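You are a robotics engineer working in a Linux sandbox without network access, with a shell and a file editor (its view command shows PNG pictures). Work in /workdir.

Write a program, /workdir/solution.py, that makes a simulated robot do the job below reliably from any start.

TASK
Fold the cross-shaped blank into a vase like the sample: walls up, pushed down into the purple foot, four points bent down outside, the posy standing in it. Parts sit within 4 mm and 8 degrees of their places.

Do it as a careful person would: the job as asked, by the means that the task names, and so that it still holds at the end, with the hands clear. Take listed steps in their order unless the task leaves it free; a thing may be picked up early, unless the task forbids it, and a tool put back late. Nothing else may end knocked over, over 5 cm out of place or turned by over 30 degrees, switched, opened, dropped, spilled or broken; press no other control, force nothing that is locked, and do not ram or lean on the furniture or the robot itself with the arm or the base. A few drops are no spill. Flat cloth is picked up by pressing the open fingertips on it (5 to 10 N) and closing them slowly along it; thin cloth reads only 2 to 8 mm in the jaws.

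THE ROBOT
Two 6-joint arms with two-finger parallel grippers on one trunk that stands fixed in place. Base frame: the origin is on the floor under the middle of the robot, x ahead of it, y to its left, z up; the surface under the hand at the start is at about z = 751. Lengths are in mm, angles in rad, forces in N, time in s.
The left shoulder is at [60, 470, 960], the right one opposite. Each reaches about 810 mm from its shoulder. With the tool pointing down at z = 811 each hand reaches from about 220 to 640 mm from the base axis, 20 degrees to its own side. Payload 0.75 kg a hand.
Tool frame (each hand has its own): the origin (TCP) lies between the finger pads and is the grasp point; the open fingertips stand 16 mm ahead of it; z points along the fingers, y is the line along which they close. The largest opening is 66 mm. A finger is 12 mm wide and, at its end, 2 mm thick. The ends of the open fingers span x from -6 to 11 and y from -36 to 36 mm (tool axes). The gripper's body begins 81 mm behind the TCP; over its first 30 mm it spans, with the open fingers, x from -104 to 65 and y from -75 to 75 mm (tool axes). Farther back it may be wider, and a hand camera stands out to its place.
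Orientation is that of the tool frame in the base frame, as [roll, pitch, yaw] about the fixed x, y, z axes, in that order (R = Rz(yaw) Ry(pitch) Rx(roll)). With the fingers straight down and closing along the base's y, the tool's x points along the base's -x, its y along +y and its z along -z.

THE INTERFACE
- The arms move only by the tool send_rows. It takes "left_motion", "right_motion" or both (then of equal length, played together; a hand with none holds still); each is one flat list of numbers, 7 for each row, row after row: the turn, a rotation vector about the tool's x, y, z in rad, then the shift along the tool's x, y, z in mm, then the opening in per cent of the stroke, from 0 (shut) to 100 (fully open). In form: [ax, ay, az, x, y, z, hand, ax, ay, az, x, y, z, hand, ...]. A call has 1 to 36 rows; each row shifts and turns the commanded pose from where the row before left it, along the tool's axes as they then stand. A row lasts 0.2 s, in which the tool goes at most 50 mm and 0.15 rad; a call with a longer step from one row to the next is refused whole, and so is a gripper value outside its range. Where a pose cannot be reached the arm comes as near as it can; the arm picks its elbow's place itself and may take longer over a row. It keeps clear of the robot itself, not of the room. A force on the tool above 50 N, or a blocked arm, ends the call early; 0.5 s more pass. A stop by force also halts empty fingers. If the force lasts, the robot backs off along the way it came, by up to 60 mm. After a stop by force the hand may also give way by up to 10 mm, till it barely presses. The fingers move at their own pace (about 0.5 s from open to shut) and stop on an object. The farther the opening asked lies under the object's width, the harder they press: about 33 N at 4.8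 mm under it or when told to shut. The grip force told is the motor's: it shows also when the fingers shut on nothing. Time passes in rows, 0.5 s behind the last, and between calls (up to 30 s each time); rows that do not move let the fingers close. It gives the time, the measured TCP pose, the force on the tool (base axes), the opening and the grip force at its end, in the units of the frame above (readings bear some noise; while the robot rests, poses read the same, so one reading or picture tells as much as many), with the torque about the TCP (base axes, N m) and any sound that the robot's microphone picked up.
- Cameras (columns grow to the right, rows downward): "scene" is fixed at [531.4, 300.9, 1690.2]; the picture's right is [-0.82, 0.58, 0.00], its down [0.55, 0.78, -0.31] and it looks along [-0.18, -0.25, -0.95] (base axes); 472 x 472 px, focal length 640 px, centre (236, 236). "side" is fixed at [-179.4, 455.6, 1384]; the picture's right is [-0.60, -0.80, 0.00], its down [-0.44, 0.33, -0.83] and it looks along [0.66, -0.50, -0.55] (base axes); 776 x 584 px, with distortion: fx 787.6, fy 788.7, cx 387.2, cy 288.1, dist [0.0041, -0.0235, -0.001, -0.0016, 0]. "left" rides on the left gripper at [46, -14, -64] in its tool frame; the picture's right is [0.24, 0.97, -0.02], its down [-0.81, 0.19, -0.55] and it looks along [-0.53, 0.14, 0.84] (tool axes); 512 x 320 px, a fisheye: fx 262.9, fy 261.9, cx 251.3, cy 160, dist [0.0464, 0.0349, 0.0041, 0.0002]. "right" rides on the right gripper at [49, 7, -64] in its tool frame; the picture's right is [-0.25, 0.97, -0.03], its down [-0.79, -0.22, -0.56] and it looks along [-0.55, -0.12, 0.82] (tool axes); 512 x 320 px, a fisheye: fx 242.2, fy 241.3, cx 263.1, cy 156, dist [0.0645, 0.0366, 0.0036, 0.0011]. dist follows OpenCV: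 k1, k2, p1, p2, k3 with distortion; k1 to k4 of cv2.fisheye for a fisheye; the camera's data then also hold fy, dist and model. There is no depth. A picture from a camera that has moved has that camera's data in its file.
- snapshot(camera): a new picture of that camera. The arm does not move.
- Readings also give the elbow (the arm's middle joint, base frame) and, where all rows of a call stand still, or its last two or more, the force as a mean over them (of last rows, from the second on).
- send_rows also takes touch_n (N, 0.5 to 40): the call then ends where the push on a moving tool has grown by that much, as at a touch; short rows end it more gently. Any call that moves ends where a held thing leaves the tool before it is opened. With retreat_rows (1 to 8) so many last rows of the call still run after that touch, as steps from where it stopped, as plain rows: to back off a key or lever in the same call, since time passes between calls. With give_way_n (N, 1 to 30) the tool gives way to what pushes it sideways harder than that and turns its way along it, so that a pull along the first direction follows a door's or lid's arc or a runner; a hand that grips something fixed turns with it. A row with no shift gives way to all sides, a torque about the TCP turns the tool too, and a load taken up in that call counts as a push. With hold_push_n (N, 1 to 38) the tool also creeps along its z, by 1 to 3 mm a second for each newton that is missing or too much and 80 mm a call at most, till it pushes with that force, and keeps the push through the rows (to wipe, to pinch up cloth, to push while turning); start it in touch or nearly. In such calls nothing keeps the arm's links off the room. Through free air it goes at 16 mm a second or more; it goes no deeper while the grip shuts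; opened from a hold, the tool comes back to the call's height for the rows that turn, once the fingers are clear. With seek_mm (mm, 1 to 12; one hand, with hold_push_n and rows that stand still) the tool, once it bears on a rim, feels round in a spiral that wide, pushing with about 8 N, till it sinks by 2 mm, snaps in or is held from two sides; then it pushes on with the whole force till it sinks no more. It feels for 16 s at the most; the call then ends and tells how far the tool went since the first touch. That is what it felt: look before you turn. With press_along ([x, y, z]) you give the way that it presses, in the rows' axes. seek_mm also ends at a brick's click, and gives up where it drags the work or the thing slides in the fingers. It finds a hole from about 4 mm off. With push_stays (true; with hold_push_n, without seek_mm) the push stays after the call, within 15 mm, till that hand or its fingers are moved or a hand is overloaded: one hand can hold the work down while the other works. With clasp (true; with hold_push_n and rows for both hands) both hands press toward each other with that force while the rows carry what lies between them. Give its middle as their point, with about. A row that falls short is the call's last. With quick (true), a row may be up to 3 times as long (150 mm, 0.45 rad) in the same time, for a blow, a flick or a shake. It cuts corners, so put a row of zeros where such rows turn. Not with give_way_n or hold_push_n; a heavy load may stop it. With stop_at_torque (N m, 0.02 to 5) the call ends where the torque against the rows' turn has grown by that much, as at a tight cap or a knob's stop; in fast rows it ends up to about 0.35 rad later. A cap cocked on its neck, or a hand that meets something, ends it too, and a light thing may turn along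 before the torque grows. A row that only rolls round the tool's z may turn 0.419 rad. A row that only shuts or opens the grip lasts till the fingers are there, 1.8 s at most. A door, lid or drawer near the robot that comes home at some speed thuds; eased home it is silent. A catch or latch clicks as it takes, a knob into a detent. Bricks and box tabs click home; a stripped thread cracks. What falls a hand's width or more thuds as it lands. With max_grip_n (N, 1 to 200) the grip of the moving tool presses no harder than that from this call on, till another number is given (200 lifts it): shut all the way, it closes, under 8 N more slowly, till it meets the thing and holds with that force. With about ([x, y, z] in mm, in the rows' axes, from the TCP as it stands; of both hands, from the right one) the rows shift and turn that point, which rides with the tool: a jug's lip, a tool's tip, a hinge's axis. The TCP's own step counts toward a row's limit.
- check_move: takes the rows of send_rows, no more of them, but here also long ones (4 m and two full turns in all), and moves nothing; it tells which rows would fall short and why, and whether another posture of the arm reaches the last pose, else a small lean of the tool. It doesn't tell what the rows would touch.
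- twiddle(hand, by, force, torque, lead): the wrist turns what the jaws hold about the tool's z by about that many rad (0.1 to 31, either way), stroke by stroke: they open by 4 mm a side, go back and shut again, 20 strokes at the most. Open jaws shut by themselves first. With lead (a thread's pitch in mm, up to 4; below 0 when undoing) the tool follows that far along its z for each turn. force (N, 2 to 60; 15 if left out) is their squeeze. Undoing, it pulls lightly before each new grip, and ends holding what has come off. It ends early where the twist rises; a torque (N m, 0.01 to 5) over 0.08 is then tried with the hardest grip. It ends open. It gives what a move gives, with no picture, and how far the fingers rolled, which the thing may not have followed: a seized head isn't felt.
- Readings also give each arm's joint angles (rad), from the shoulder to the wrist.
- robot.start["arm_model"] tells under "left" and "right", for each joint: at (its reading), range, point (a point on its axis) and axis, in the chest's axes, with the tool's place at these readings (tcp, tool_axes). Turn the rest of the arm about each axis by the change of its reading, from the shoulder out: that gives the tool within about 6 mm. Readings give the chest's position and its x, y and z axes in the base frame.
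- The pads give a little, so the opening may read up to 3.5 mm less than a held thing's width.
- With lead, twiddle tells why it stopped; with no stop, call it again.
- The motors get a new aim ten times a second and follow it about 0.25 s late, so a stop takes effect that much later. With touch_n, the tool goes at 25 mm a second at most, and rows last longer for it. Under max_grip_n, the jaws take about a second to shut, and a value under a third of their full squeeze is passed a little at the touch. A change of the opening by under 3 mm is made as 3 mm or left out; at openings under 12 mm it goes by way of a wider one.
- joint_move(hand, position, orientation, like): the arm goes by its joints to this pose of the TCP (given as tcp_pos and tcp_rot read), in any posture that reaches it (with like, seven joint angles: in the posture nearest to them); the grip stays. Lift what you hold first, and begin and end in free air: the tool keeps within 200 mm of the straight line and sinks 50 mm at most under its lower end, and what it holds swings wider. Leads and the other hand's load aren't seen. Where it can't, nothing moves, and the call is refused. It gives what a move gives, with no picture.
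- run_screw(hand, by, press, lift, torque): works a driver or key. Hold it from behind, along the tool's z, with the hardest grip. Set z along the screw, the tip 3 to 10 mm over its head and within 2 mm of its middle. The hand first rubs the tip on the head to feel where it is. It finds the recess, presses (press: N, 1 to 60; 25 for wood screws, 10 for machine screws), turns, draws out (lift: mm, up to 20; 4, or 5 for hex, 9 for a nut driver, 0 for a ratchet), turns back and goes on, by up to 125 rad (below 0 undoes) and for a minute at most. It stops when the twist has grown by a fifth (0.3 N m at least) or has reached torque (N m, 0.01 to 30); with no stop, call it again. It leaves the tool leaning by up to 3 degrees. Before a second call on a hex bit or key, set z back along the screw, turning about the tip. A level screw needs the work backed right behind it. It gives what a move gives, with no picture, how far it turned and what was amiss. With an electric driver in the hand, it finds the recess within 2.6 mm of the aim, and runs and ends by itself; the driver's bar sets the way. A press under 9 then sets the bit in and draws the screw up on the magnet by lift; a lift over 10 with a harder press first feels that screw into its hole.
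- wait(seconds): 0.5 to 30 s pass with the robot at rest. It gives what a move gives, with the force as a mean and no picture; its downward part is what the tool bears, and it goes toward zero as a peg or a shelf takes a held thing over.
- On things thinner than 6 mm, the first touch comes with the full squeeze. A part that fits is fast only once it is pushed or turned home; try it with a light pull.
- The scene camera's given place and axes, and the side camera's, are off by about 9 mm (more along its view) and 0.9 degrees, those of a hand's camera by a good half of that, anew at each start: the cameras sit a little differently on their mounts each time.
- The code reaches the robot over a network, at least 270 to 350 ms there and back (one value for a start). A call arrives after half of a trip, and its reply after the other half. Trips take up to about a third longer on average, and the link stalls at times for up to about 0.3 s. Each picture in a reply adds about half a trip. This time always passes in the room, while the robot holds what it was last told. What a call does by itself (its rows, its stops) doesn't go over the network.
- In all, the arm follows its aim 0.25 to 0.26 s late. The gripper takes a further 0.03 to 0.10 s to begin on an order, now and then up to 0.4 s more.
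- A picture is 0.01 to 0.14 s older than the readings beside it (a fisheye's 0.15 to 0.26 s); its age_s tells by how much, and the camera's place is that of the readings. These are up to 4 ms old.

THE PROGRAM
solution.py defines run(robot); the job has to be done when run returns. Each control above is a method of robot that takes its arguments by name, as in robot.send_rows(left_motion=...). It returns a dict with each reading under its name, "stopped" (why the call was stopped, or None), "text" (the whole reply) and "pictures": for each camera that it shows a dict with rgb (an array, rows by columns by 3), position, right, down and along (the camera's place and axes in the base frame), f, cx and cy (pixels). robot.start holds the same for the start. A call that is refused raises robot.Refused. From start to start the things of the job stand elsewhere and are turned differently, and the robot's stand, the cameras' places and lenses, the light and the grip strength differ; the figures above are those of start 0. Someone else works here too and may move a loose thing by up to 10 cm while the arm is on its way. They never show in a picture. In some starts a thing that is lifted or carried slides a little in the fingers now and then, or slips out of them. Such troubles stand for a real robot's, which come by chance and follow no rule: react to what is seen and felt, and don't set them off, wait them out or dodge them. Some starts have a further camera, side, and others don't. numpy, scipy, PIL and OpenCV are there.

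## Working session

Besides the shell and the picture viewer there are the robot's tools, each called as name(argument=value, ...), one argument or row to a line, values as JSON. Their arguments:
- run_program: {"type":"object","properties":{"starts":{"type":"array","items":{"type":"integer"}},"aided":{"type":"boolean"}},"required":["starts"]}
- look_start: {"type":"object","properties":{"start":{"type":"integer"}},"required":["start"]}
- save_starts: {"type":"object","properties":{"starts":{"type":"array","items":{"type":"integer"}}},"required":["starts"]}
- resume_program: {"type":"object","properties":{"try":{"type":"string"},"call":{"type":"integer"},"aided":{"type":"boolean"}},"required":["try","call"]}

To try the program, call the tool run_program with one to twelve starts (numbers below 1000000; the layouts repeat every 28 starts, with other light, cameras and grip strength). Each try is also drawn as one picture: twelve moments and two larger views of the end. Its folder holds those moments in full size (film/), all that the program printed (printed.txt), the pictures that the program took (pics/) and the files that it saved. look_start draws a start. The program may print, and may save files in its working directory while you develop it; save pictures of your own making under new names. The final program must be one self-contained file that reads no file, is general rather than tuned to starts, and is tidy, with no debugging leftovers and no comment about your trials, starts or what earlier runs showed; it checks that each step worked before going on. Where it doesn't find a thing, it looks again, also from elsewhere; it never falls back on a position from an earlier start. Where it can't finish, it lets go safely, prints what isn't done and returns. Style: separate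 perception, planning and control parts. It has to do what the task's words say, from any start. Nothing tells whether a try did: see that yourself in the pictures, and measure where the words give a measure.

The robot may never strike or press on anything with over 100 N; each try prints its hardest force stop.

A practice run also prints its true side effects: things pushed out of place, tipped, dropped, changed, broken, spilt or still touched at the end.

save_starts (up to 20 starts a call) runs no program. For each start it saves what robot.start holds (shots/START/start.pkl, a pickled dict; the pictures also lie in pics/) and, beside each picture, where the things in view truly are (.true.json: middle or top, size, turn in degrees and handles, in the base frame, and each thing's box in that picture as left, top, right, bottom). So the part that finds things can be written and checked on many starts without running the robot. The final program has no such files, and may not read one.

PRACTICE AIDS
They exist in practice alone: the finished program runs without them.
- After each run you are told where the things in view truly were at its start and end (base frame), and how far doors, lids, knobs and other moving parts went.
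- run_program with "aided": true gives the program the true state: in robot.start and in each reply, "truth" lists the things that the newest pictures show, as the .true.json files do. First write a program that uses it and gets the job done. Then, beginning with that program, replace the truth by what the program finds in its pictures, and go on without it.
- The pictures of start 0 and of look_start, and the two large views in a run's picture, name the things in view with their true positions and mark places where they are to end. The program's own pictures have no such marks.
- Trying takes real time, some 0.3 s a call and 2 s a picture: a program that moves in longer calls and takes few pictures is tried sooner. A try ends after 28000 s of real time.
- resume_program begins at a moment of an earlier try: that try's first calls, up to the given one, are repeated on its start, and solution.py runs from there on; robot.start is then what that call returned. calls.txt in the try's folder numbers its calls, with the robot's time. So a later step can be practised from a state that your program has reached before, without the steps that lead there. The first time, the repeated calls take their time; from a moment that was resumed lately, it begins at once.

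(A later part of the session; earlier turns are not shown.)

run_program(
  starts=[86,391,77,62,65,72,104,57],
  aided=true,
)

```text
start 86: the program ran to its end; ended at 1235 s after 530 calls; force stops 0; side effects: none; picture: runs/035_start86/film.png
truly, at the start (base frame, mm): purple vase foot middle [499.0, -54.0, 786.0], turned 78.0 degrees; blossom vase blank middle [534.0, 181.0, 798.0], turned 67.0 degrees; paper posy middle [487.0, -196.0, 854.0], turned 1.0 degrees; blossom vase blank left point middle [492.0, 79.0, 798.0], turned to -0.0 degrees (shut -122.0, open 0.0); blossom vase blank back point middle [432.0, 224.0, 798.0], turned to -0.0 degrees (shut -122.0, open 0.0); blossom vase blank left wall middle [510.0, 123.0, 798.0], turned to -0.1 degrees (shut 90.0, open 0.0); blossom vase blank back wall middle [476.0, 205.0, 798.0], turned to -0.1 degrees (shut 90.0, open 0.0); folding board middle [542.0, 29.0, 779.0], turned -86.0 degrees; blossom vase blank front wall middle [593.0, 157.0, 798.0], turned to -0.1 degrees (shut 90.0, open 0.0); blossom vase blank right wall middle [559.0, 239.0, 798.0], turned to -0.2 degrees (shut 90.0, open 0.0); blossom vase blank front point middle [637.0, 139.0, 798.0], turned to -0.0 degrees (shut -122.0, open 0.0); blossom vase blank right point middle [577.0, 284.0, 798.0], turned to -0.0 degrees (shut -122.0, open 0.0)
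truly, at the end (base frame, mm): purple vase foot middle [462.0, 264.0, 786.0], turned 104.0 degrees; blossom vase blank middle [462.0, 265.0, 772.0], turned -76.0 degrees; paper posy middle [464.0, 260.0, 859.0], turned 16.0 degrees; blossom vase blank left point middle [453.0, 302.0, 843.0], turned to -107.5 degrees (shut -122.0, open 0.0); blossom vase blank front point middle [424.0, 255.0, 843.0], turned to -107.4 degrees (shut -122.0, open 0.0); blossom vase blank left wall middle [456.0, 290.0, 809.0], turned to 89.0 degrees (shut 90.0, open 0.0); blossom vase blank front wall middle [436.0, 258.0, 809.0], turned to 88.2 degrees (shut 90.0, open 0.0); blossom vase blank back point middle [499.0, 274.0, 843.0], turned to -107.4 degrees (shut -122.0, open 0.0); blossom vase blank right point middle [472.0, 226.0, 843.0], turned to -107.5 degrees (shut -122.0, open 0.0); blossom vase blank back wall middle [488.0, 271.0, 809.0], turned to 89.1 degrees (shut 90.0, open 0.0); blossom vase blank right wall middle [469.0, 238.0, 809.0], turned to 88.3 degrees (shut 90.0, open 0.0)
truly, parts that move: blossom vase blank left point turns from -122 (shut) to 0 (open) degrees: -0 at the start, -178 to -0 on the way, -107.5 at the end; blossom vase blank back point turns from -122 (shut) to 0 (open) degrees: -0 at the start, -178 to -0 on the way, -107.4 at the end; blossom vase blank left wall turns from 90 (shut) to 0 (open) degrees: -0.1 at the start, -1.6 to 107.9 on the way, 89 at the end; blossom vase blank back wall turns from 90 (shut) to 0 (open) degrees: -0.1 at the start, -0.1 to 110 on the way, 89.1 at the end; blossom vase blank front wall turns from 90 (shut) to 0 (open) degrees: -0.1 at the start, -0.4 to 107.4 on the way, 88.2 at the end; blossom vase blank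 right wall turns from 90 (shut) to 0 (open) degrees: -0.2 at the start, -0.2 to 107.7 on the way, 88.3 at the end; blossom vase blank front point turns from -122 (shut) to 0 (open) degrees: -0 at the start, -178 to -0 on the way, -107.4 at the end; blossom vase blank right point turns from -122 (shut) to 0 (open) degrees: -0 at the start, -178 to -0 on the way, -107.5 at the end
The vase is finished.

start 391: the program ran to its end; ended at 954 s after 369 calls; force stops 0; side effects: none; picture: runs/035_start391/film.png
truly, at the start (base frame, mm): purple vase foot middle [320.0, -67.0, 780.0], turned 4.0 degrees; blossom vase blank middle [381.0, 153.0, 792.0], turned 66.0 degrees; paper posy middle [578.0, -76.0, 782.0], turned 81.0 degrees; blossom vase blank left wall middle [355.0, 95.0, 792.0], turned to -0.2 degrees (shut 90.0, open 0.0); blossom vase blank left point middle [335.0, 51.0, 792.0], turned to -0.0 degrees (shut -122.0, open 0.0); blossom vase blank back wall middle [323.0, 178.0, 792.0], turned to -0.1 degrees (shut 90.0, open 0.0); blossom vase blank front wall middle [438.0, 127.0, 792.0], turned to -0.1 degrees (shut 90.0, open 0.0); blossom vase blank back point middle [280.0, 198.0, 792.0], turned to -0.0 degrees (shut -122.0, open 0.0); blossom vase blank right wall middle [407.0, 210.0, 792.0], turned to -0.1 degrees (shut 90.0, open 0.0); blossom vase blank front point middle [482.0, 107.0, 792.0], turned to -0.0 degrees (shut -122.0, open 0.0); folding board middle [374.0, 5.0, 772.0], turned -95.0 degrees; blossom vase blank right point middle [426.0, 254.0, 792.0], turned to -0.0 degrees (shut -122.0, open 0.0); sample vase middle [406.0, -244.0, 859.0], turned -95.0 degrees; crumpled green paper ball middle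 [558.0, 110.0, 767.0], turned -80.0 degrees; red paper vase middle [632.0, -22.0, 776.0], turned -45.0 degrees; red origami paper middle [615.0, 298.0, 754.0], its own corners [[544.0, 376.0, 754.0], [537.0, 226.0, 757.0], [686.0, 219.0, 754.0], [693.0, 369.0, 757.0]], 100% lying open
truly, at the end (base frame, mm): purple vase foot middle [329.0, -60.0, 780.0], turned 4.0 degrees; blossom vase blank middle [329.0, -60.0, 766.0], turned 4.0 degrees; paper posy middle [334.0, -59.0, 853.0], turned 94.0 degrees; wooden plaque middle [458.0, -567.0, 755.0], turned -95.0 degrees; sample vase middle [406.0, -244.0, 859.0], turned -95.0 degrees; bone folder middle [569.0, -472.0, 756.0], turned 9.0 degrees; ink pad lid middle [524.0, -685.0, 769.0], turned to -0.0 degrees (shut 0.0, open 120.0); blossom vase blank front point middle [331.0, -98.0, 837.0], turned to -107.4 degrees (shut -122.0, open 0.0); ink pad middle [526.0, -687.0, 760.0], turned -133.0 degrees
truly, parts that move: blossom vase blank left wall turns from 90 (shut) to 0 (open) degrees: -0.2 at the start, -0.4 to 105.3 on the way, 88.5 at the end; blossom vase blank left point turns from -122 (shut) to 0 (open) degrees: -0 at the start, -178 to -0 on the way, -107.5 at the end; blossom vase blank back wall turns from 90 (shut) to 0 (open) degrees: -0.1 at the start, -0.4 to 103.8 on the way, 88.1 at the end; blossom vase blank front wall turns from 90 (shut) to 0 (open) degrees: -0.1 at the start, -0.8 to 102.6 on the way, 89.1 at the end; blossom vase blank back point turns from -122 (shut) to 0 (open) degrees: -0 at the start, -178 to 0.1 on the way, -107.4 at the end; blossom vase blank right wall turns from 90 (shut) to 0 (open) degrees: -0.1 at the start, -1.1 to 102 on the way, 88.7 at the end;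 blossom vase blank front point turns from -122 (shut) to 0 (open) degrees: -0 at the start, -178 to -0 on the way, -107.4 at the end; blossom vase blank right point turns from -122 (shut) to 0 (open) degrees: -0 at the start, -178 to -0 on the way, -107.5 at the end
Setback: the right arm stopped (stopped in row 6 (right hand): the held thing left the tool; the commanded pose is now the measured one).
The vase is finished.

start 77: the program ran to its end; ended at 969 s after 408 calls; force stops 0; side effects: none; picture: runs/035_start77/film.png
truly, at the start (base frame, mm): purple vase foot middle [479.0, -75.0, 783.0], turned -132.0 degrees; blossom vase blank middle [390.0, 102.0, 795.0], turned -73.0 degrees; paper posy middle [485.0, 32.0, 851.0], turned 112.0 degrees; blossom vase blank front point middle [284.0, 70.0, 795.0], turned to -0.0 degrees (shut -122.0, open 0.0); blossom vase blank front wall middle [330.0, 84.0, 795.0], turned to -0.1 degrees (shut 90.0, open 0.0); blossom vase blank left wall middle [372.0, 162.0, 795.0], turned to -0.2 degrees (shut 90.0, open 0.0); blossom vase blank left point middle [359.0, 208.0, 795.0], turned to -0.0 degrees (shut -122.0, open 0.0); blossom vase blank right wall middle [409.0, 42.0, 795.0], turned to -0.2 degrees (shut 90.0, open 0.0); blossom vase blank back wall middle [451.0, 120.0, 795.0], turned to -0.1 degrees (shut 90.0, open 0.0); blossom vase blank right point middle [422.0, -4.0, 795.0], turned to -0.0 degrees (shut -122.0, open 0.0); folding board middle [405.0, -48.0, 776.0], turned -86.0 degrees; blossom vase blank back point middle [497.0, 134.0, 795.0], turned to -0.0 degrees (shut -122.0, open 0.0); sample vase middle [473.0, -289.0, 862.0], turned -86.0 degrees
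truly, at the end (base frame, mm): purple vase foot middle [403.0, -84.0, 783.0], turned -116.0 degrees; blossom vase blank middle [404.0, -84.0, 769.0], turned 154.0 degrees; paper posy middle [405.0, -76.0, 856.0], turned 159.0 degrees; sample vase middle [473.0, -289.0, 862.0], turned -86.0 degrees; crumpled green paper ball middle [529.0, 328.0, 770.0], turned -123.0 degrees; red origami paper middle [566.0, 433.0, 757.0], its own corners [[481.0, 496.0, 757.0], [504.0, 348.0, 760.0], [652.0, 370.0, 757.0], [629.0, 518.0, 760.0]], 100% lying open; blossom vase blank back point middle [387.0, -120.0, 840.0], turned to -107.4 degrees (shut -122.0, open 0.0); green origami paper middle [555.0, 638.0, 757.0], its own corners [[481.0, 713.0, 760.0], [479.0, 563.0, 757.0], [629.0, 562.0, 761.0], [630.0, 712.0, 757.0]], 100% lying open
truly, parts that move: blossom vase blank front point turns from -122 (shut) to 0 (open) degrees: -0 at the start, -178 to 1.2 on the way, -107.4 at the end; blossom vase blank front wall turns from 90 (shut) to 0 (open) degrees: -0.1 at the start, -0.9 to 104.3 on the way, 89.3 at the end; blossom vase blank left wall turns from 90 (shut) to 0 (open) degrees: -0.2 at the start, -0.2 to 108.3 on the way, 89.1 at the end; blossom vase blank left point turns from -122 (shut) to 0 (open) degrees: -0 at the start, -178 to -0 on the way, -107.5 at the end; blossom vase blank right wall turns from 90 (shut) to 0 (open) degrees: -0.2 at the start, -0.6 to 104.7 on the way, 88.2 at the end; blossom vase blank back wall turns from 90 (shut) to 0 (open) degrees: -0.1 at the start, -0.1 to 104.7 on the way, 88 at the end; blossom vase blank right point turns from -122 (shut) to 0 (open) degrees: -0 at the start, -178 to -0 on the way, -107.5 at the end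; blossom vase blank back point turns from -122 (shut) to 0 (open) degrees: -0 at the start, -178 to -0 on the way, -107.4 at the end
The vase is finished.

start 62: the program ran to its end; ended at 908 s after 341 calls; force stops 0; side effects: none; picture: runs/035_start62/film.png
truly, at the start (base frame, mm): purple vase foot middle [326.0, -40.0, 775.0], turned 44.0 degrees; blossom vase blank middle [331.0, 143.0, 787.0], turned -85.0 degrees; paper posy middle [284.0, -140.0, 843.0], turned 105.0 degrees; blossom vase blank right wall middle [336.0, 81.0, 787.0], turned to -0.2 degrees (shut 90.0, open 0.0); blossom vase blank right point middle [340.0, 33.0, 787.0], turned to -0.0 degrees (shut -122.0, open 0.0); blossom vase blank back wall middle [393.0, 149.0, 787.0], turned to -0.1 degrees (shut 90.0, open 0.0); blossom vase blank front wall middle [268.0, 138.0, 787.0], turned to -0.1 degrees (shut 90.0, open 0.0); blossom vase blank back point middle [441.0, 153.0, 787.0], turned to -0.0 degrees (shut -122.0, open 0.0); blossom vase blank left wall middle [325.0, 206.0, 787.0], turned to -0.2 degrees (shut 90.0, open 0.0); sample vase middle [374.0, -256.0, 854.0], turned -91.0 degrees; blossom vase blank front point middle [220.0, 134.0, 787.0], turned to -0.0 degrees (shut -122.0, open 0.0); folding board middle [325.0, -10.0, 768.0], turned -91.0 degrees; blossom vase blank left point middle [321.0, 254.0, 787.0], turned to -0.0 degrees (shut -122.0, open 0.0); crumpled green paper ball middle [511.0, 173.0, 761.0], turned -88.0 degrees; bone folder middle [506.0, -395.0, 752.0], turned 2.0 degrees; cotton swab middle [599.0, 44.0, 785.0], turned -99.0 degrees
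truly, at the end (base frame, mm): purple vase foot middle [326.0, -36.0, 775.0], turned 45.0 degrees; blossom vase blank middle [326.0, -35.0, 761.0], turned -45.0 degrees; paper posy middle [332.0, -30.0, 848.0], turned 136.0 degrees; sample vase middle [374.0, -256.0, 854.0], turned -91.0 degrees; wooden plaque middle [486.0, -505.0, 751.0], turned -131.0 degrees; bone folder middle [506.0, -395.0, 752.0], turned 2.0 degrees; wooden plaque middle [434.0, -673.0, 751.0], turned -118.0 degrees; red origami paper middle [571.0, 369.0, 749.0], its own corners [[496.0, 444.0, 749.0], [497.0, 294.0, 752.0], [647.0, 295.0, 749.0], [645.0, 445.0, 752.0]], 100% lying open
truly, parts that move: blossom vase blank right wall turns from 90 (shut) to 0 (open) degrees: -0.2 at the start, -0.3 to 103.7 on the way, 87.8 at the end; blossom vase blank right point turns from -122 (shut) to 0 (open) degrees: -0 at the start, -178 to -0 on the way, -107.5 at the end; blossom vase blank back wall turns from 90 (shut) to 0 (open) degrees: -0.1 at the start, -0.4 to 105.4 on the way, 89.8 at the end; blossom vase blank front wall turns from 90 (shut) to 0 (open) degrees: -0.1 at the start, -0.3 to 103.2 on the way, 87.4 at the end; blossom vase blank back point turns from -122 (shut) to 0 (open) degrees: -0 at the start, -178 to 3.1 on the way, -107.3 at the end; blossom vase blank left wall turns from 90 (shut) to 0 (open) degrees: -0.2 at the start, -1.1 to 104.3 on the way, 89.5 at the end; blossom vase blank front point turns from -122 (shut) to 0 (open) degrees: -0 at the start, -178 to -0 on the way, -107.4 at the end; blossom vase blank left point turns from -122 (shut) to 0 (open) degrees: -0 at the start, -178 to -0 on the way, -107.4 at the end
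The vase is finished.

start 65: the program ran to its end; ended at 938 s after 359 calls; force stops 0; side effects: none; picture: runs/035_start65/film.png
truly, at the start (base frame, mm): purple vase foot middle [489.0, -49.0, 767.0], turned -124.0 degrees; blossom vase blank middle [376.0, 147.0, 780.0], turned 100.0 degrees; paper posy middle [328.0, -119.0, 836.0], turned -29.0 degrees; blossom vase blank back wall middle [314.0, 136.0, 780.0], turned to -0.1 degrees (shut 90.0, open 0.0); blossom vase blank back point middle [267.0, 128.0, 780.0], turned to -0.0 degrees (shut -122.0, open 0.0); blossom vase blank right wall middle [366.0, 209.0, 780.0], turned to -0.2 degrees (shut 90.0, open 0.0); blossom vase blank left wall middle [387.0, 84.0, 780.0], turned to -0.2 degrees (shut 90.0, open 0.0); blossom vase blank right point middle [358.0, 256.0, 780.0], turned to -0.0 degrees (shut -122.0, open 0.0); blossom vase blank front wall middle [438.0, 157.0, 780.0], turned to -0.1 degrees (shut 90.0, open 0.0); blossom vase blank left point middle [395.0, 37.0, 780.0], turned to -0.0 degrees (shut -122.0, open 0.0); blossom vase blank front point middle [486.0, 165.0, 780.0], turned to -0.0 degrees (shut -122.0, open 0.0); folding board middle [377.0, -6.0, 761.0], turned -89.0 degrees; sample vase middle [433.0, -250.0, 847.0], turned -89.0 degrees; crumpled green paper ball middle [555.0, 186.0, 755.0], turned -93.0 degrees; red paper vase middle [620.0, 104.0, 763.0], turned -134.0 degrees; red origami paper middle [576.0, 377.0, 742.0], its own corners [[494.0, 444.0, 742.0], [509.0, 295.0, 745.0], [659.0, 310.0, 742.0], [643.0, 459.0, 745.0]], 100% lying open
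truly, at the end (base frame, mm): purple vase foot middle [312.0, 35.0, 768.0], turned -110.0 degrees; blossom vase blank middle [311.0, 34.0, 754.0], turned -20.0 degrees; paper posy middle [305.0, 35.0, 841.0], turned -108.0 degrees; sample vase middle [433.0, -250.0, 847.0], turned -89.0 degrees; wooden plaque middle [527.0, -533.0, 744.0], turned -56.0 degrees; red origami paper middle [576.0, 377.0, 742.0], its own corners [[494.0, 444.0, 742.0], [509.0, 295.0, 745.0], [659.0, 310.0, 742.0], [643.0, 459.0, 745.0]], 100% lying open
truly, parts that move: blossom vase blank back wall turns from 90 (shut) to 0 (open) degrees: -0.1 at the start, -1 to 103.2 on the way, 87.4 at the end; blossom vase blank back point turns from -122 (shut) to 0 (open) degrees: -0 at the start, -178 to -0 on the way, -107.3 at the end; blossom vase blank right wall turns from 90 (shut) to 0 (open) degrees: -0.2 at the start, -0.8 to 105.5 on the way, 88.4 at the end; blossom vase blank left wall turns from 90 (shut) to 0 (open) degrees: -0.2 at the start, -0.8 to 103.4 on the way, 88.8 at the end; blossom vase blank right point turns from -122 (shut) to 0 (open) degrees: -0 at the start, -178 to -0 on the way, -107.4 at the end; blossom vase blank front wall turns from 90 (shut) to 0 (open) degrees: -0.1 at the start, -0.1 to 105 on the way, 89.9 at the end; blossom vase blank left point turns from -122 (shut) to 0 (open) degrees: -0 at the start, -178 to -0 on the way, -107.4 at the end; blossom vase blank front point turns from -122 (shut) to 0 (open) degrees: -0 at the start, -178 to -0 on the way, -107.4 at the end
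Setback: the left arm stopped (out of reach).
The vase is finished.

start 72: the program ran to its end; ended at 995 s after 398 calls; force stops 0; side effects: none; picture: runs/035_start72/film.png
truly, at the start (base frame, mm): purple vase foot middle [398.0, -156.0, 780.0], turned -13.0 degrees; blossom vase blank middle [348.0, 3.0, 792.0], turned -99.0 degrees; paper posy middle [277.0, -101.0, 847.0], turned 79.0 degrees; blossom vase blank left wall middle [358.0, 65.0, 792.0], turned to -0.2 degrees (shut 90.0, open 0.0); blossom vase blank front wall middle [286.0, 13.0, 792.0], turned to -0.1 degrees (shut 90.0, open 0.0); blossom vase blank back wall middle [410.0, -7.0, 792.0], turned to -0.1 degrees (shut 90.0, open 0.0); blossom vase blank right wall middle [338.0, -59.0, 792.0], turned to -0.2 degrees (shut 90.0, open 0.0); blossom vase blank left point middle [366.0, 113.0, 792.0], turned to -0.0 degrees (shut -122.0, open 0.0); blossom vase blank front point middle [238.0, 21.0, 792.0], turned to -0.0 degrees (shut -122.0, open 0.0); blossom vase blank back point middle [458.0, -15.0, 792.0], turned to -0.0 degrees (shut -122.0, open 0.0); blossom vase blank right point middle [330.0, -107.0, 792.0], turned to -0.0 degrees (shut -122.0, open 0.0); folding board middle [324.0, -145.0, 772.0], turned -98.0 degrees; crumpled green paper ball middle [522.0, 70.0, 767.0], turned -49.0 degrees; sample vase middle [339.0, -395.0, 859.0], turned -98.0 degrees; cotton swab middle [621.0, -56.0, 793.0], turned -112.0 degrees; cotton swab middle [627.0, -63.0, 794.0], turned -21.0 degrees
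truly, at the end (base frame, mm): purple vase foot middle [387.0, -178.0, 780.0], turned -3.0 degrees; blossom vase blank middle [387.0, -178.0, 766.0], turned 177.0 degrees; paper posy middle [392.0, -178.0, 853.0], turned 87.0 degrees; sample vase middle [339.0, -395.0, 859.0], turned -98.0 degrees; blossom vase blank back point middle [385.0, -218.0, 837.0], turned to -107.3 degrees (shut -122.0, open 0.0); wooden plaque middle [431.0, -621.0, 755.0], turned -72.0 degrees; blossom vase blank right point middle [348.0, -176.0, 837.0], turned to -107.5 degrees (shut -122.0, open 0.0); blossom vase blank back wall middle [385.0, -205.0, 803.0], turned to 88.2 degrees (shut 90.0, open 0.0); blossom vase blank left point middle [426.0, -180.0, 837.0], turned to -107.5 degrees (shut -122.0, open 0.0); blossom vase blank right wall middle [360.0, -177.0, 803.0], turned to 88.9 degrees (shut 90.0, open 0.0); bone folder middle [550.0, -459.0, 757.0], turned -44.0 degrees; blossom vase blank left wall middle [414.0, -180.0, 803.0], turned to 88.4 degrees (shut 90.0, open 0.0); blossom vase blank front point middle [389.0, -140.0, 837.0], turned to -107.4 degrees (shut -122.0, open 0.0); blossom vase blank front wall middle [388.0, -152.0, 803.0], turned to 89.1 degrees (shut 90.0, open 0.0); wooden plaque middle [428.0, -753.0, 755.0], turned -121.0 degrees; eraser middle [569.0, -627.0, 759.0], turned -58.0 degrees
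truly, parts that move: blossom vase blank left wall turns from 90 (shut) to 0 (open) degrees: -0.2 at the start, -0.2 to 108.5 on the way, 88.4 at the end; blossom vase blank front wall turns from 90 (shut) to 0 (open) degrees: -0.1 at the start, -0.6 to 109 on the way, 89.1 at the end; blossom vase blank back wall turns from 90 (shut) to 0 (open) degrees: -0.1 at the start, -0.2 to 108.9 on the way, 88.2 at the end; blossom vase blank right wall turns from 90 (shut) to 0 (open) degrees: -0.2 at the start, -0.7 to 108.8 on the way, 88.9 at the end; blossom vase blank left point turns from -122 (shut) to 0 (open) degrees: -0 at the start, -178 to -0 on the way, -107.5 at the end; blossom vase blank front point turns from -122 (shut) to 0 (open) degrees: -0 at the start, -178 to -0 on the way, -107.4 at the end; blossom vase blank back point turns from -122 (shut) to 0 (open) degrees: -0 at the start, -178 to -0 on the way, -107.3 at the end; blossom vase blank right point turns from -122 (shut) to 0 (open) degrees: -0 at the start, -178 to -0 on the way, -107.5 at the end
Setback: the right arm stopped (stopped in row 5 (right hand): the held thing left the tool; the commanded pose is now the measured one).
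The vase is finished.

start 104: the program ran to its end; ended at 917 s after 364 calls; force stops 0; side effects: none; picture: runs/035_start104/film.png
truly, at the start (base frame, mm): purple vase foot middle [445.0, 176.0, 781.0], turned -159.0 degrees; blossom vase blank middle [341.0, 290.0, 793.0], turned -69.0 degrees; paper posy middle [331.0, -18.0, 849.0], turned -62.0 degrees; sample vase middle [433.0, -98.0, 860.0], turned -84.0 degrees; blossom vase blank right point middle [380.0, 187.0, 793.0], turned to -0.0 degrees (shut -122.0, open 0.0); folding board middle [355.0, 140.0, 774.0], turned -84.0 degrees; blossom vase blank right wall middle [363.0, 231.0, 793.0], turned to -0.2 degrees (shut 90.0, open 0.0); blossom vase blank left point middle [301.0, 394.0, 793.0], turned to -0.0 degrees (shut -122.0, open 0.0); blossom vase blank front point middle [237.0, 251.0, 793.0], turned to -0.0 degrees (shut -122.0, open 0.0); blossom vase blank front wall middle [282.0, 268.0, 793.0], turned to -0.1 degrees (shut 90.0, open 0.0); blossom vase blank left wall middle [319.0, 349.0, 793.0], turned to -0.2 degrees (shut 90.0, open 0.0); blossom vase blank back point middle [445.0, 330.0, 793.0], turned to -0.0 degrees (shut -122.0, open 0.0); blossom vase blank back wall middle [400.0, 313.0, 793.0], turned to -0.1 degrees (shut 90.0, open 0.0); crumpled green paper ball middle [488.0, 444.0, 767.0], turned -34.0 degrees; lilac blossom paper middle [629.0, 113.0, 756.0], its own corners [[657.0, 191.0, 755.0], [673.0, 42.0, 755.0], [673.0, 42.0, 755.0], [657.0, 191.0, 755.0]], 51% lying open; red origami paper middle [526.0, 565.0, 755.0], its own corners [[439.0, 626.0, 755.0], [465.0, 478.0, 758.0], [613.0, 504.0, 755.0], [587.0, 651.0, 758.0]],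 100% lying open
truly, at the end (base frame, mm): purple vase foot middle [424.0, 124.0, 781.0], turned -173.0 degrees; blossom vase blank middle [424.0, 124.0, 767.0], turned 7.0 degrees; paper posy middle [418.0, 123.0, 854.0], turned -85.0 degrees; crumpled green paper ball middle [488.0, 444.0, 767.0], turned -34.0 degrees; blossom vase blank back point middle [419.0, 163.0, 838.0], turned to -107.4 degrees (shut -122.0, open 0.0); red origami paper middle [526.0, 565.0, 755.0], its own corners [[439.0, 626.0, 755.0], [465.0, 478.0, 758.0], [613.0, 504.0, 755.0], [587.0, 651.0, 758.0]], 100% lying open; wooden plaque middle [528.0, -333.0, 757.0], turned -41.0 degrees; blossom vase blank left point middle [385.0, 119.0, 838.0], turned to -107.5 degrees (shut -122.0, open 0.0); blossom vase blank back wall middle [421.0, 151.0, 804.0], turned to 88.2 degrees (shut 90.0, open 0.0); wooden plaque middle [584.0, -512.0, 757.0], turned -46.0 degrees; blossom vase blank right point middle [463.0, 129.0, 838.0], turned to -107.6 degrees (shut -122.0, open 0.0); blossom vase blank left wall middle [398.0, 121.0, 804.0], turned to 88.4 degrees (shut 90.0, open 0.0); folding board middle [356.0, 138.0, 774.0], turned -84.0 degrees
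truly, parts that move: blossom vase blank right point turns from -122 (shut) to 0 (open) degrees: -0 at the start, -178 to -0 on the way, -107.6 at the end; blossom vase blank right wall turns from 90 (shut) to 0 (open) degrees: -0.2 at the start, -0.3 to 109.5 on the way, 88.8 at the end; blossom vase blank left point turns from -122 (shut) to 0 (open) degrees: -0 at the start, -178 to -0 on the way, -107.5 at the end; blossom vase blank front point turns from -122 (shut) to 0 (open) degrees: -0 at the start, -178 to -0 on the way, -107.4 at the end; blossom vase blank front wall turns from 90 (shut) to 0 (open) degrees: -0.1 at the start, -0.5 to 109 on the way, 89.1 at the end; blossom vase blank left wall turns from 90 (shut) to 0 (open) degrees: -0.2 at the start, -0.7 to 110.6 on the way, 88.4 at the end; blossom vase blank back point turns from -122 (shut) to 0 (open) degrees: -0 at the start, -178 to 0.2 on the way, -107.4 at the end; blossom vase blank back wall turns from 90 (shut) to 0 (open) degrees: -0.1 at the start, -0.1 to 109.6 on the way, 88.2 at the end
The vase is finished.

start 57: the program ran to its end; ended at 1022 s after 395 calls; force stops 0; side effects: none; picture: runs/035_start57/film.png
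truly, at the start (base frame, mm): purple vase foot middle [478.0, -87.0, 766.0], turned -172.0 degrees; blossom vase blank middle [351.0, 160.0, 779.0], turned -86.0 degrees; paper posy middle [330.0, -130.0, 834.0], turned -37.0 degrees; sample vase middle [429.0, -229.0, 846.0], turned -87.0 degrees; blossom vase blank right wall middle [356.0, 98.0, 779.0], turned to -0.2 degrees (shut 90.0, open 0.0); blossom vase blank front wall middle [288.0, 156.0, 779.0], turned to -0.1 degrees (shut 90.0, open 0.0); blossom vase blank right point middle [359.0, 50.0, 779.0], turned to -0.0 degrees (shut -122.0, open 0.0); blossom vase blank back wall middle [414.0, 165.0, 779.0], turned to -0.1 degrees (shut 90.0, open 0.0); blossom vase blank front point middle [240.0, 152.0, 779.0], turned to -0.0 degrees (shut -122.0, open 0.0); blossom vase blank left wall middle [347.0, 223.0, 779.0], turned to -0.2 degrees (shut 90.0, open 0.0); blossom vase blank back point middle [462.0, 169.0, 779.0], turned to -0.0 degrees (shut -122.0, open 0.0); blossom vase blank left point middle [343.0, 271.0, 779.0], turned to -0.0 degrees (shut -122.0, open 0.0); folding board middle [364.0, 12.0, 759.0], turned -87.0 degrees; crumpled green paper ball middle [548.0, 215.0, 753.0], turned -39.0 degrees; lilac blossom paper middle [651.0, -71.0, 742.0], its own corners [[685.0, 4.0, 741.0], [688.0, -146.0, 741.0], [688.0, -146.0, 741.0], [685.0, 4.0, 741.0]], 51% lying open; cotton swab middle [648.0, 43.0, 780.0], turned -82.0 degrees
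truly, at the end (base frame, mm): purple vase foot middle [317.0, -2.0, 767.0], turned 173.0 degrees; blossom vase blank middle [317.0, -2.0, 753.0], turned -7.0 degrees; paper posy middle [318.0, -7.0, 840.0], turned -5.0 degrees; sample vase middle [431.0, -227.0, 846.0], turned -87.0 degrees; wooden plaque middle [570.0, -490.0, 742.0], turned -72.0 degrees; wooden plaque middle [522.0, -633.0, 742.0], turned -37.0 degrees; red origami paper middle [584.0, 387.0, 741.0], its own corners [[502.0, 455.0, 741.0], [516.0, 305.0, 744.0], [666.0, 319.0, 741.0], [651.0, 469.0, 744.0]], 100% lying open
truly, parts that move: blossom vase blank right wall turns from 90 (shut) to 0 (open) degrees: -0.2 at the start, -0.8 to 102.7 on the way, 88.6 at the end; blossom vase blank front wall turns from 90 (shut) to 0 (open) degrees: -0.1 at the start, -0.2 to 103.5 on the way, 89 at the end; blossom vase blank right point turns from -122 (shut) to 0 (open) degrees: -0 at the start, -178 to 0.3 on the way, -107.5 at the end; blossom vase blank back wall turns from 90 (shut) to 0 (open) degrees: -0.1 at the start, -0.2 to 105.5 on the way, 88.3 at the end; blossom vase blank front point turns from -122 (shut) to 0 (open) degrees: -0 at the start, -178 to -0 on the way, -107.4 at the end; blossom vase blank left wall turns from 90 (shut) to 0 (open) degrees: -0.2 at the start, -0.7 to 104.5 on the way, 88.7 at the end; blossom vase blank back point turns from -122 (shut) to 0 (open) degrees: -0 at the start, -178 to -0 on the way, -107.4 at the end; blossom vase blank left point turns from -122 (shut) to 0 (open) degrees: -0 at the start, -178 to -0 on the way, -107.4 at the end
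The vase is finished.
```

```bash
cd /workdir && ls -la dev && ls runs | tr '\n' ' '
```

```text
total 208
drwxr-xr-x  2 agent agent  4096 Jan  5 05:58 .
drwxr-xr-x 12 agent agent  4096 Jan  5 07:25 ..
-rw-r--r--  1 agent agent  6128 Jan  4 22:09 E_006_start14.npy
-rw-r--r--  1 agent agent  5928 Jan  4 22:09 E_006_start22.npy
-rw-r--r--  1 agent agent  6128 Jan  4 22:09 E_006_start26.npy
-rw-r--r--  1 agent agent  9416 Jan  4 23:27 aid.py
-rw-r--r--  1 agent agent  2109 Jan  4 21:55 base.py
-rw-r--r--  1 agent agent 26889 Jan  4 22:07 cal_006_start14.pkl
-rw-r--r--  1 agent agent 26889 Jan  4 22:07 cal_006_start22.pkl
-rw-r--r--  1 agent agent 26889 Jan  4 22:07 cal_006_start26.pkl
-rw-r--r--  1 agent agent  1682 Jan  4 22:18 e1.py
-rw-r--r--  1 agent agent   419 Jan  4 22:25 e2.py
-rw-r--r--  1 agent agent  1066 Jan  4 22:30 e3.py
-rw-r--r--  1 agent agent   477 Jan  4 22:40 e4.py
-rw-r--r--  1 agent agent   807 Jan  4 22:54 e5.py
-rw-r--r--  1 agent agent   209 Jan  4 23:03 e6.py
-rw-r--r--  1 agent agent  1203 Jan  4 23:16 e7.py
-rw-r--r--  1 agent agent  1080 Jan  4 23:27 e8.py
-rw-r--r--  1 agent agent   369 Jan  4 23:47 e9.py
-rw-r--r--  1 agent agent  3516 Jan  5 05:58 full.py
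-rw-r--r--  1 agent agent  1269 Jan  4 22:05 kin.py
-rw-r--r--  1 agent agent  1567 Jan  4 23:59 rec.py
-rw-r--r--  1 agent agent  6098 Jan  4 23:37 res.py
-rw-r--r--  1 agent agent  2049 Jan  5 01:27 x1.py
-rw-r--r--  1 agent agent  1031 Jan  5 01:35 x2.py
-rw-r--r--  1 agent agent   627 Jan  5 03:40 x3.py
-rw-r--r--  1 agent agent   760 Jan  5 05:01 x4.py
-rw-r--r--  1 agent agent  1284 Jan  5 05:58 x5.py
003_start17 004_start0 006_start14 006_start22 006_start26 007_start0 008_start0 009_start7 010_start7 011_start7 012_start7 013_start7 014_start7 015_start7 016_start7 017_start7 018_start7 019_start7 020_start7 021_start0 021_start27 022_start1 023_start10 023_start11 023_start12 023_start13 023_start16 023_start20 023_start3 023_start4 023_start5 023_start6 023_start8 023_start9 024_start4 025_start5 026_start11 026_start16 026_start20 026_start3 026_start6 026_start8 027_start20 028_start3 028_start30 028_start37 028_start44 028_start49 028_start55 029_start55 030_start55 031_start29 031_start43 031_start46 031_start47 031_start51 031_start52 031_start53 031_start83 032_start111 032_start32 032_start38 032_start40 032_start48 034_start139 034_start167 034_start195 034_start58 034_start76 035_start104 035_start391 035_start57 035_start62 035_start65 035_start72 035_start77 035_start86 
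```

View /workdir/runs/035_start72/film.png

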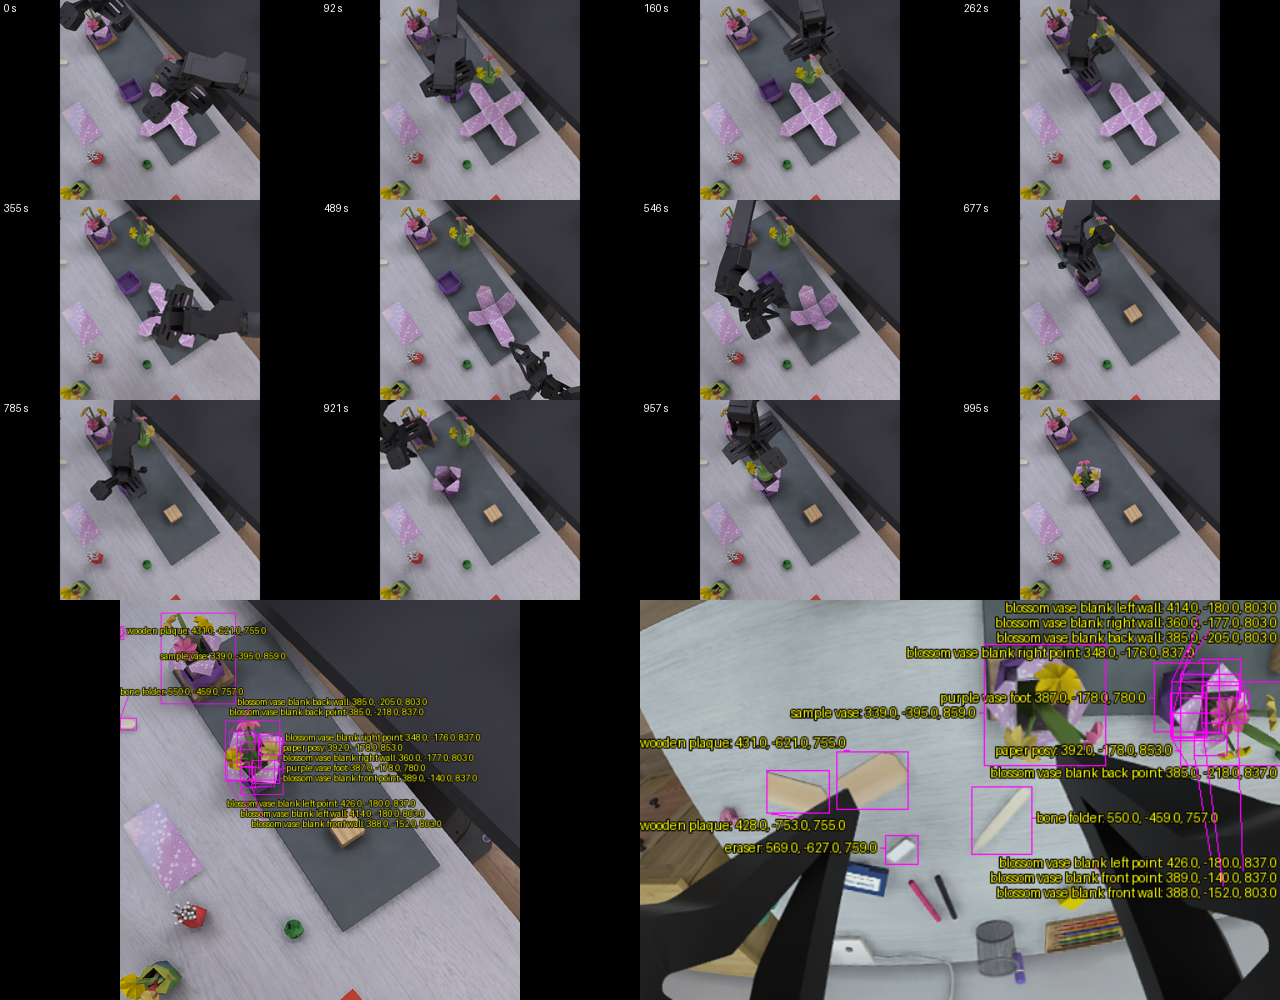

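```bash
cd /workdir && for f in e4 e5 e6 e7 e8 e9 x1 x2 x3 x4; do echo "--- $f"; cat dev/$f.py; done
```

```text
--- e4

def experiment(R):
    A = Aid(R); fold_all(A, (100, 100, 110, 118), (0, 15, 0, 0), True)
    G = A.rig.arms['right']; f = base_of(R.truth['purple vase foot'])
    spin = A.foot.yaw + np.pi
    G.grip(0)
    at = lambda h: (f + (h + 15.5) * UP - 3.7 * heading(spin), hand_axes(spin))
    A.go('right', at(150), skip=('blank',), gap=0); G.move(at(45))
    for h in [30, 25, 20, 15, 10, 60, 10, 5, 0, -5, 130]:
        G.follow([at(h)], 30); A.err('right', at(h), h); R.state()
--- e5

def experiment(R):
    A = Aid(R); fold_all(A, (105,) * 4, (10,) * 4)
    G = A.rig.arms['right']; foot = lambda: base_of(R.truth['purple vase foot'])
    spin = A.foot.yaw + np.pi
    G.grip(0)
    at = lambda h, spin, r=0: (foot() + (h + 15.5) * UP - 3.7 * heading(spin) + r * heading(spin - QUARTER), hand_axes(spin))
    A.go('right', at(150, spin), skip=('blank',), gap=0); G.move(at(42, spin))
    for h in (26, 20, 10, 0): sink(A, G, at(h, spin), 25, 0 if h == 26 else 5, True)
    G.follow([at(135, spin)]); R.state('out')
    for sp in (spin, spin - QUARTER):
        G.grip(14); G.move(at(135, sp)); G.move(at(95, sp)); G.grip(66); R.state('spread')
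        for h in (82, 77, 72): sink(A, G, at(h, sp), 25, 0 if h == 82 else 5)
        R.wait(seconds=10); G.follow([at(135, sp)]); R.state('out')
--- e6

def experiment(R):
    A = Aid(R); G = A.rig.arms['right']
    for k, hold in enumerate((0, 5, 15, 30)): bend(A, G, A.foot.yaw + k * QUARTER, hold, k < 2)
    for _ in range(4): R.wait(seconds=30); R.state()
--- e7

def experiment(R):
    A = Aid(R); G = A.rig.arms['right']; way = A.foot.yaw
    bend(A, G, way, 15, False)
    spin = min((way + QUARTER, way - QUARTER), key=lambda s: abs(joint_angles(G.side, (A.foot.position, hand_axes(s)))[5]))
    def at(r, h, gap, side=0):
        top = base_of(R.truth['purple vase foot']) + 78 * UP
        axes = hand_axes(spin); outer = axes[:, 1] * np.sign(axes[:, 1] @ heading(way))
        return top + r * heading(way) + h * UP - gap / 2 * outer - axes @ [3.7 + side, 0, 15.5], axes
    def pinch(depth, side=0):
        G.move(at(44, 5, 26, side)); G.follow([at(42, -14, 21, side), at(35, -18, 14, side), at(33, -depth, 14, side)], 15, [21, 14, 14]); G.grip(0)
    def out(tag):
        g = G.gap; G.follow([at(43, -8, 26), at(43, 10, 26)], 20, [26, 26]); R.state(f'{tag} gap {g}')
    for _ in range(3): pinch(20); R.wait(seconds=5); out('again')
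    pinch(20); [R.wait(seconds=30) for _ in range(4)]; out('long')
    for d in (10, 5): pinch(d); R.state('in'); R.wait(seconds=10); out(f'depth {d}')
    for s in (15, -15): pinch(8, s); R.wait(seconds=10); out(f'side {s}')
    pinch(10); P = G.pose(); G.drive([G.joints()], push=20); R.wait(seconds=10); out('pressed')
--- e8

def experiment(R):
    A = Aid(R)
    G = A.rig.arms['right']; foot = lambda: base_of(R.truth['purple vase foot'])
    spin = A.foot.yaw + np.pi
    at = lambda h, spin, r=0: (foot() + (h + 15.5) * UP - 3.7 * heading(spin) + r * heading(spin - QUARTER), hand_axes(spin))
    sp = spin + 45 * DEG
    A.go('right', at(150, sp), skip=('blank',), gap=0); G.look(); G.move(at(36, sp))
    f = 0
    for h in (29, 26, 23, 20, 17, 14, 10): sink(A, G, at(h, sp), 12, f); f = 2.5
    G.look(); G.follow([at(135, sp)]); R.state('out'); G.look()
    G.move(at(135, spin)); G.move(at(50, spin))
    for h in (20, 15, 10, 0): sink(A, G, at(h, spin), 20, f)
    G.follow([at(135, spin)]); R.state('out'); G.grip(66); G.look()
    for k in range(4):
        bend(A, G, A.foot.yaw + k * QUARTER, 12, k == 3)
    G.grip(66); G.move(at(150, spin)); G.look()
    space = Space('right', A.obstacles(('blank',)) + [column((foot(), np.eye(3)), 60, 0, 110)])
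    for q in most_varied(viewpoints(G, space, foot() + 50 * UP, (170, 220)), 5, None):
        G.swing(*space.route(G.joints(), q)); G.look()
--- e9
def experiment(R):
    A = Aid(R)
    G = A.rig.arms['right']; c = np.array(R.truth['paper posy']['centre'])
    space = Space('right', A.obstacles())
    for q in most_varied(viewpoints(G, space, c - 10 * UP, (200, 260)), 12, None):
        G.swing(*space.route(G.joints(), q)); G.look()
    G.swing(*space.route(G.joints(), rest_posture('right'))); A.rig.overviews()
--- x1
def trial(W, R):
    S = W.scene; arm = W.rig.arms['left']; home = arm.pose()
    roll = 1 if home[1][2, 1] > 0 else -1
    off = np.array([-3.6, -1.2, 0.8])
    def setup():
        c, y, t = tru(R); out0 = bearing(-home[1][:, 2]); out = out0 + wrap(y * DEG - out0, QUARTER)
        hold = wall_hold(roll, 0)
        def under(radius, height, pitch, gap=FULL_GAP, side=0):
            slope = rot_z(out) @ rot_y(-pitch * DEG)
            tip = c + off + radius * heading(out) + height * UP + gap / 2 * slope[:, 2] + side * slope[:, 1]
            return fingertips_at(tip, slope @ hold[1]), gap
        def say():
            p, y2, t = tru(R); lo = unplace((c + off, rot_z(out)), place(arm.pose(), FINGERTIP - [0, roll * arm.gap / 2, 0]))
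            return f'({lo[0]:.0f},{lo[2]:.0f},g{arm.gap:.0f}){(c - p) @ heading(out):.0f}/{t}'
        return under, say, c
    def back(under, c0, c):
        d = (c0 - tru(R)[0]) * [1, 1, 0]
        f = lambda *a: (shifted(under(*a)[0], d), under(*a)[1])
        arm.follow([f(70, 25, 15, 0)], 25); arm.follow([f(72, 0, 15, 66), f(90, -14, 20, 66)], 200); arm.follow([f(145, -15, 28)], 50)
    c0 = tru(R)[0]
    for name in ('fine', 'same', 'fast', 'openlift', 'fast2'):
        under, say, c = setup(); o = [name]
        if name == 'fine': arm.follow([under(145, -15, 28)], 50)
        arm.follow([under(145, -15, 28), under(115, -18, 25), under(70, -18, 22)], 50, learn=True); o.append(say())
        close = [under(70, -3, 20), under(70, 10, 18, 50), under(70, 18, 15, 14)]
        if name == 'fine':
            for s in in_between([under(70, -18, 22)] + close, 5)[1:]: arm.follow([s], 50); o.append(say())
        if name == 'same': arm.follow(close, 25)
        if name == 'fast': arm.follow([under(70, 0, 15, 66), under(70, 25, 15, 0)], 200)
        if name == 'openlift': arm.follow([under(78, -7, 15)], 25); o.append(say())
        if name == 'fast2': arm.follow([under(70, -7, 15)], 25); o.append(say())
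        o.append(say()); arm.grip(0, 200); o.append(say()); print(*o); back(under, c0, c)
--- x2
def trial(W, R):
    arm = W.rig.arms['right']; home = arm.pose(); z0 = tru(R, 'foot')[0][2]
    def say(): return f"h{arm.pose()[0][2] - home[0][2]:.0f},g{arm.gap:.0f}:f{tru(R, 'foot')[0][2] - z0:.0f},c{tru(R)[0][2] - tru(R, 'foot')[0][2] + 18.5:.0f},{hinges(R)}".replace(' ', '')
    def up(h): arm.follow([(shifted(home, h * UP), arm.opening)], 30)
    o = []; up(4); o.append(say())
    for g in (14, 20, 26, 32, 38, 44):
        arm.grip(g); o.append(say())
        if tru(R, 'foot')[0][2] < z0 + 1: break
    up(8); o.append(say()); up(14); o.append(say()); arm.grip(0); o.append(say()); up(25); o.append(say())
    print(*o); up(120)
    S = W.scene; S.foot.put((tru(R, 'foot')[0] - [1, 1, 17.5], S.foot.pose()[1]))
    for spin in (-45,):
        home = shifted(fingertips_at(S.foot.position, rot_z(spin * DEG) @ home[1]), 0); o = []
        up(150); arm.move(shifted(home, 42 * UP))
        for h in (32, 28, 24, 18, 12, 4): arm.sink(shifted(home, h * UP), 15); o.append(say())
        up(150); o.append(say()); print(*o)
--- x3
def trial(W, R):
    arm = min(W.rig.arms.values(), key=lambda a: a.pose()[0][2]); home = arm.pose(); z0 = tru(R, 'foot')[0][2]
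    def say(): return f"h{arm.pose()[0][2] - home[0][2]:.0f},g{arm.gap:.0f},N{W.rig.reading[arm.side + '_grip_force']:.0f}:f{tru(R, 'foot')[0][2] - z0:.0f},c{tru(R)[0][2] - tru(R, 'foot')[0][2] + 18.5:.0f},{hinges(R)}{hinges(R, 'point')}".replace(' ', '')
    def up(h): arm.follow([(shifted(home, h * UP), arm.opening)], 30)
    print(say())
    for h in (8, 14, 22, 32):
        up(h); print(say()); arm.grip(14); print(' open', say()); arm.grip(0); print(' shut', say())
    up(45); print(say())
--- x4
def trial(W, R):
    W.scene.posy.restore(DATA['S']['posy'])
    for t in W.scene.loose[::-1]: W.scene.doubt(t)
    work(W); W.park(); print([s.result for s in STAGES if not s.done(W.scene)])
    if is_planted(W.scene):
        S = W.scene; arm, c = W.approach(best_plan([Carry(g, [S.posy.pose()] * 2) for g in leaf_grasps([0, 15, -15])], obstacles(S, *S.loose)), S.posy)
        home = c.steps()[1][0]; arm.move(home, 40); arm.grip(0, 20, rows=7)
        for d in (0, 6, 12, 0, -6, -12):
            arm.follow([(shifted(home, 3 * UP + d * heading(S.foot.yaw)), 0)], 20); R.snapshot(camera='scene')
            p, y, t = tru(R, 'posy'); f = tru(R, 'foot')[0]; print(d, ((place((p, rot_z(y * DEG)), [0, 4.6, 0]) - f) @ heading(S.foot.yaw)).round(1), t, f[:2])
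```

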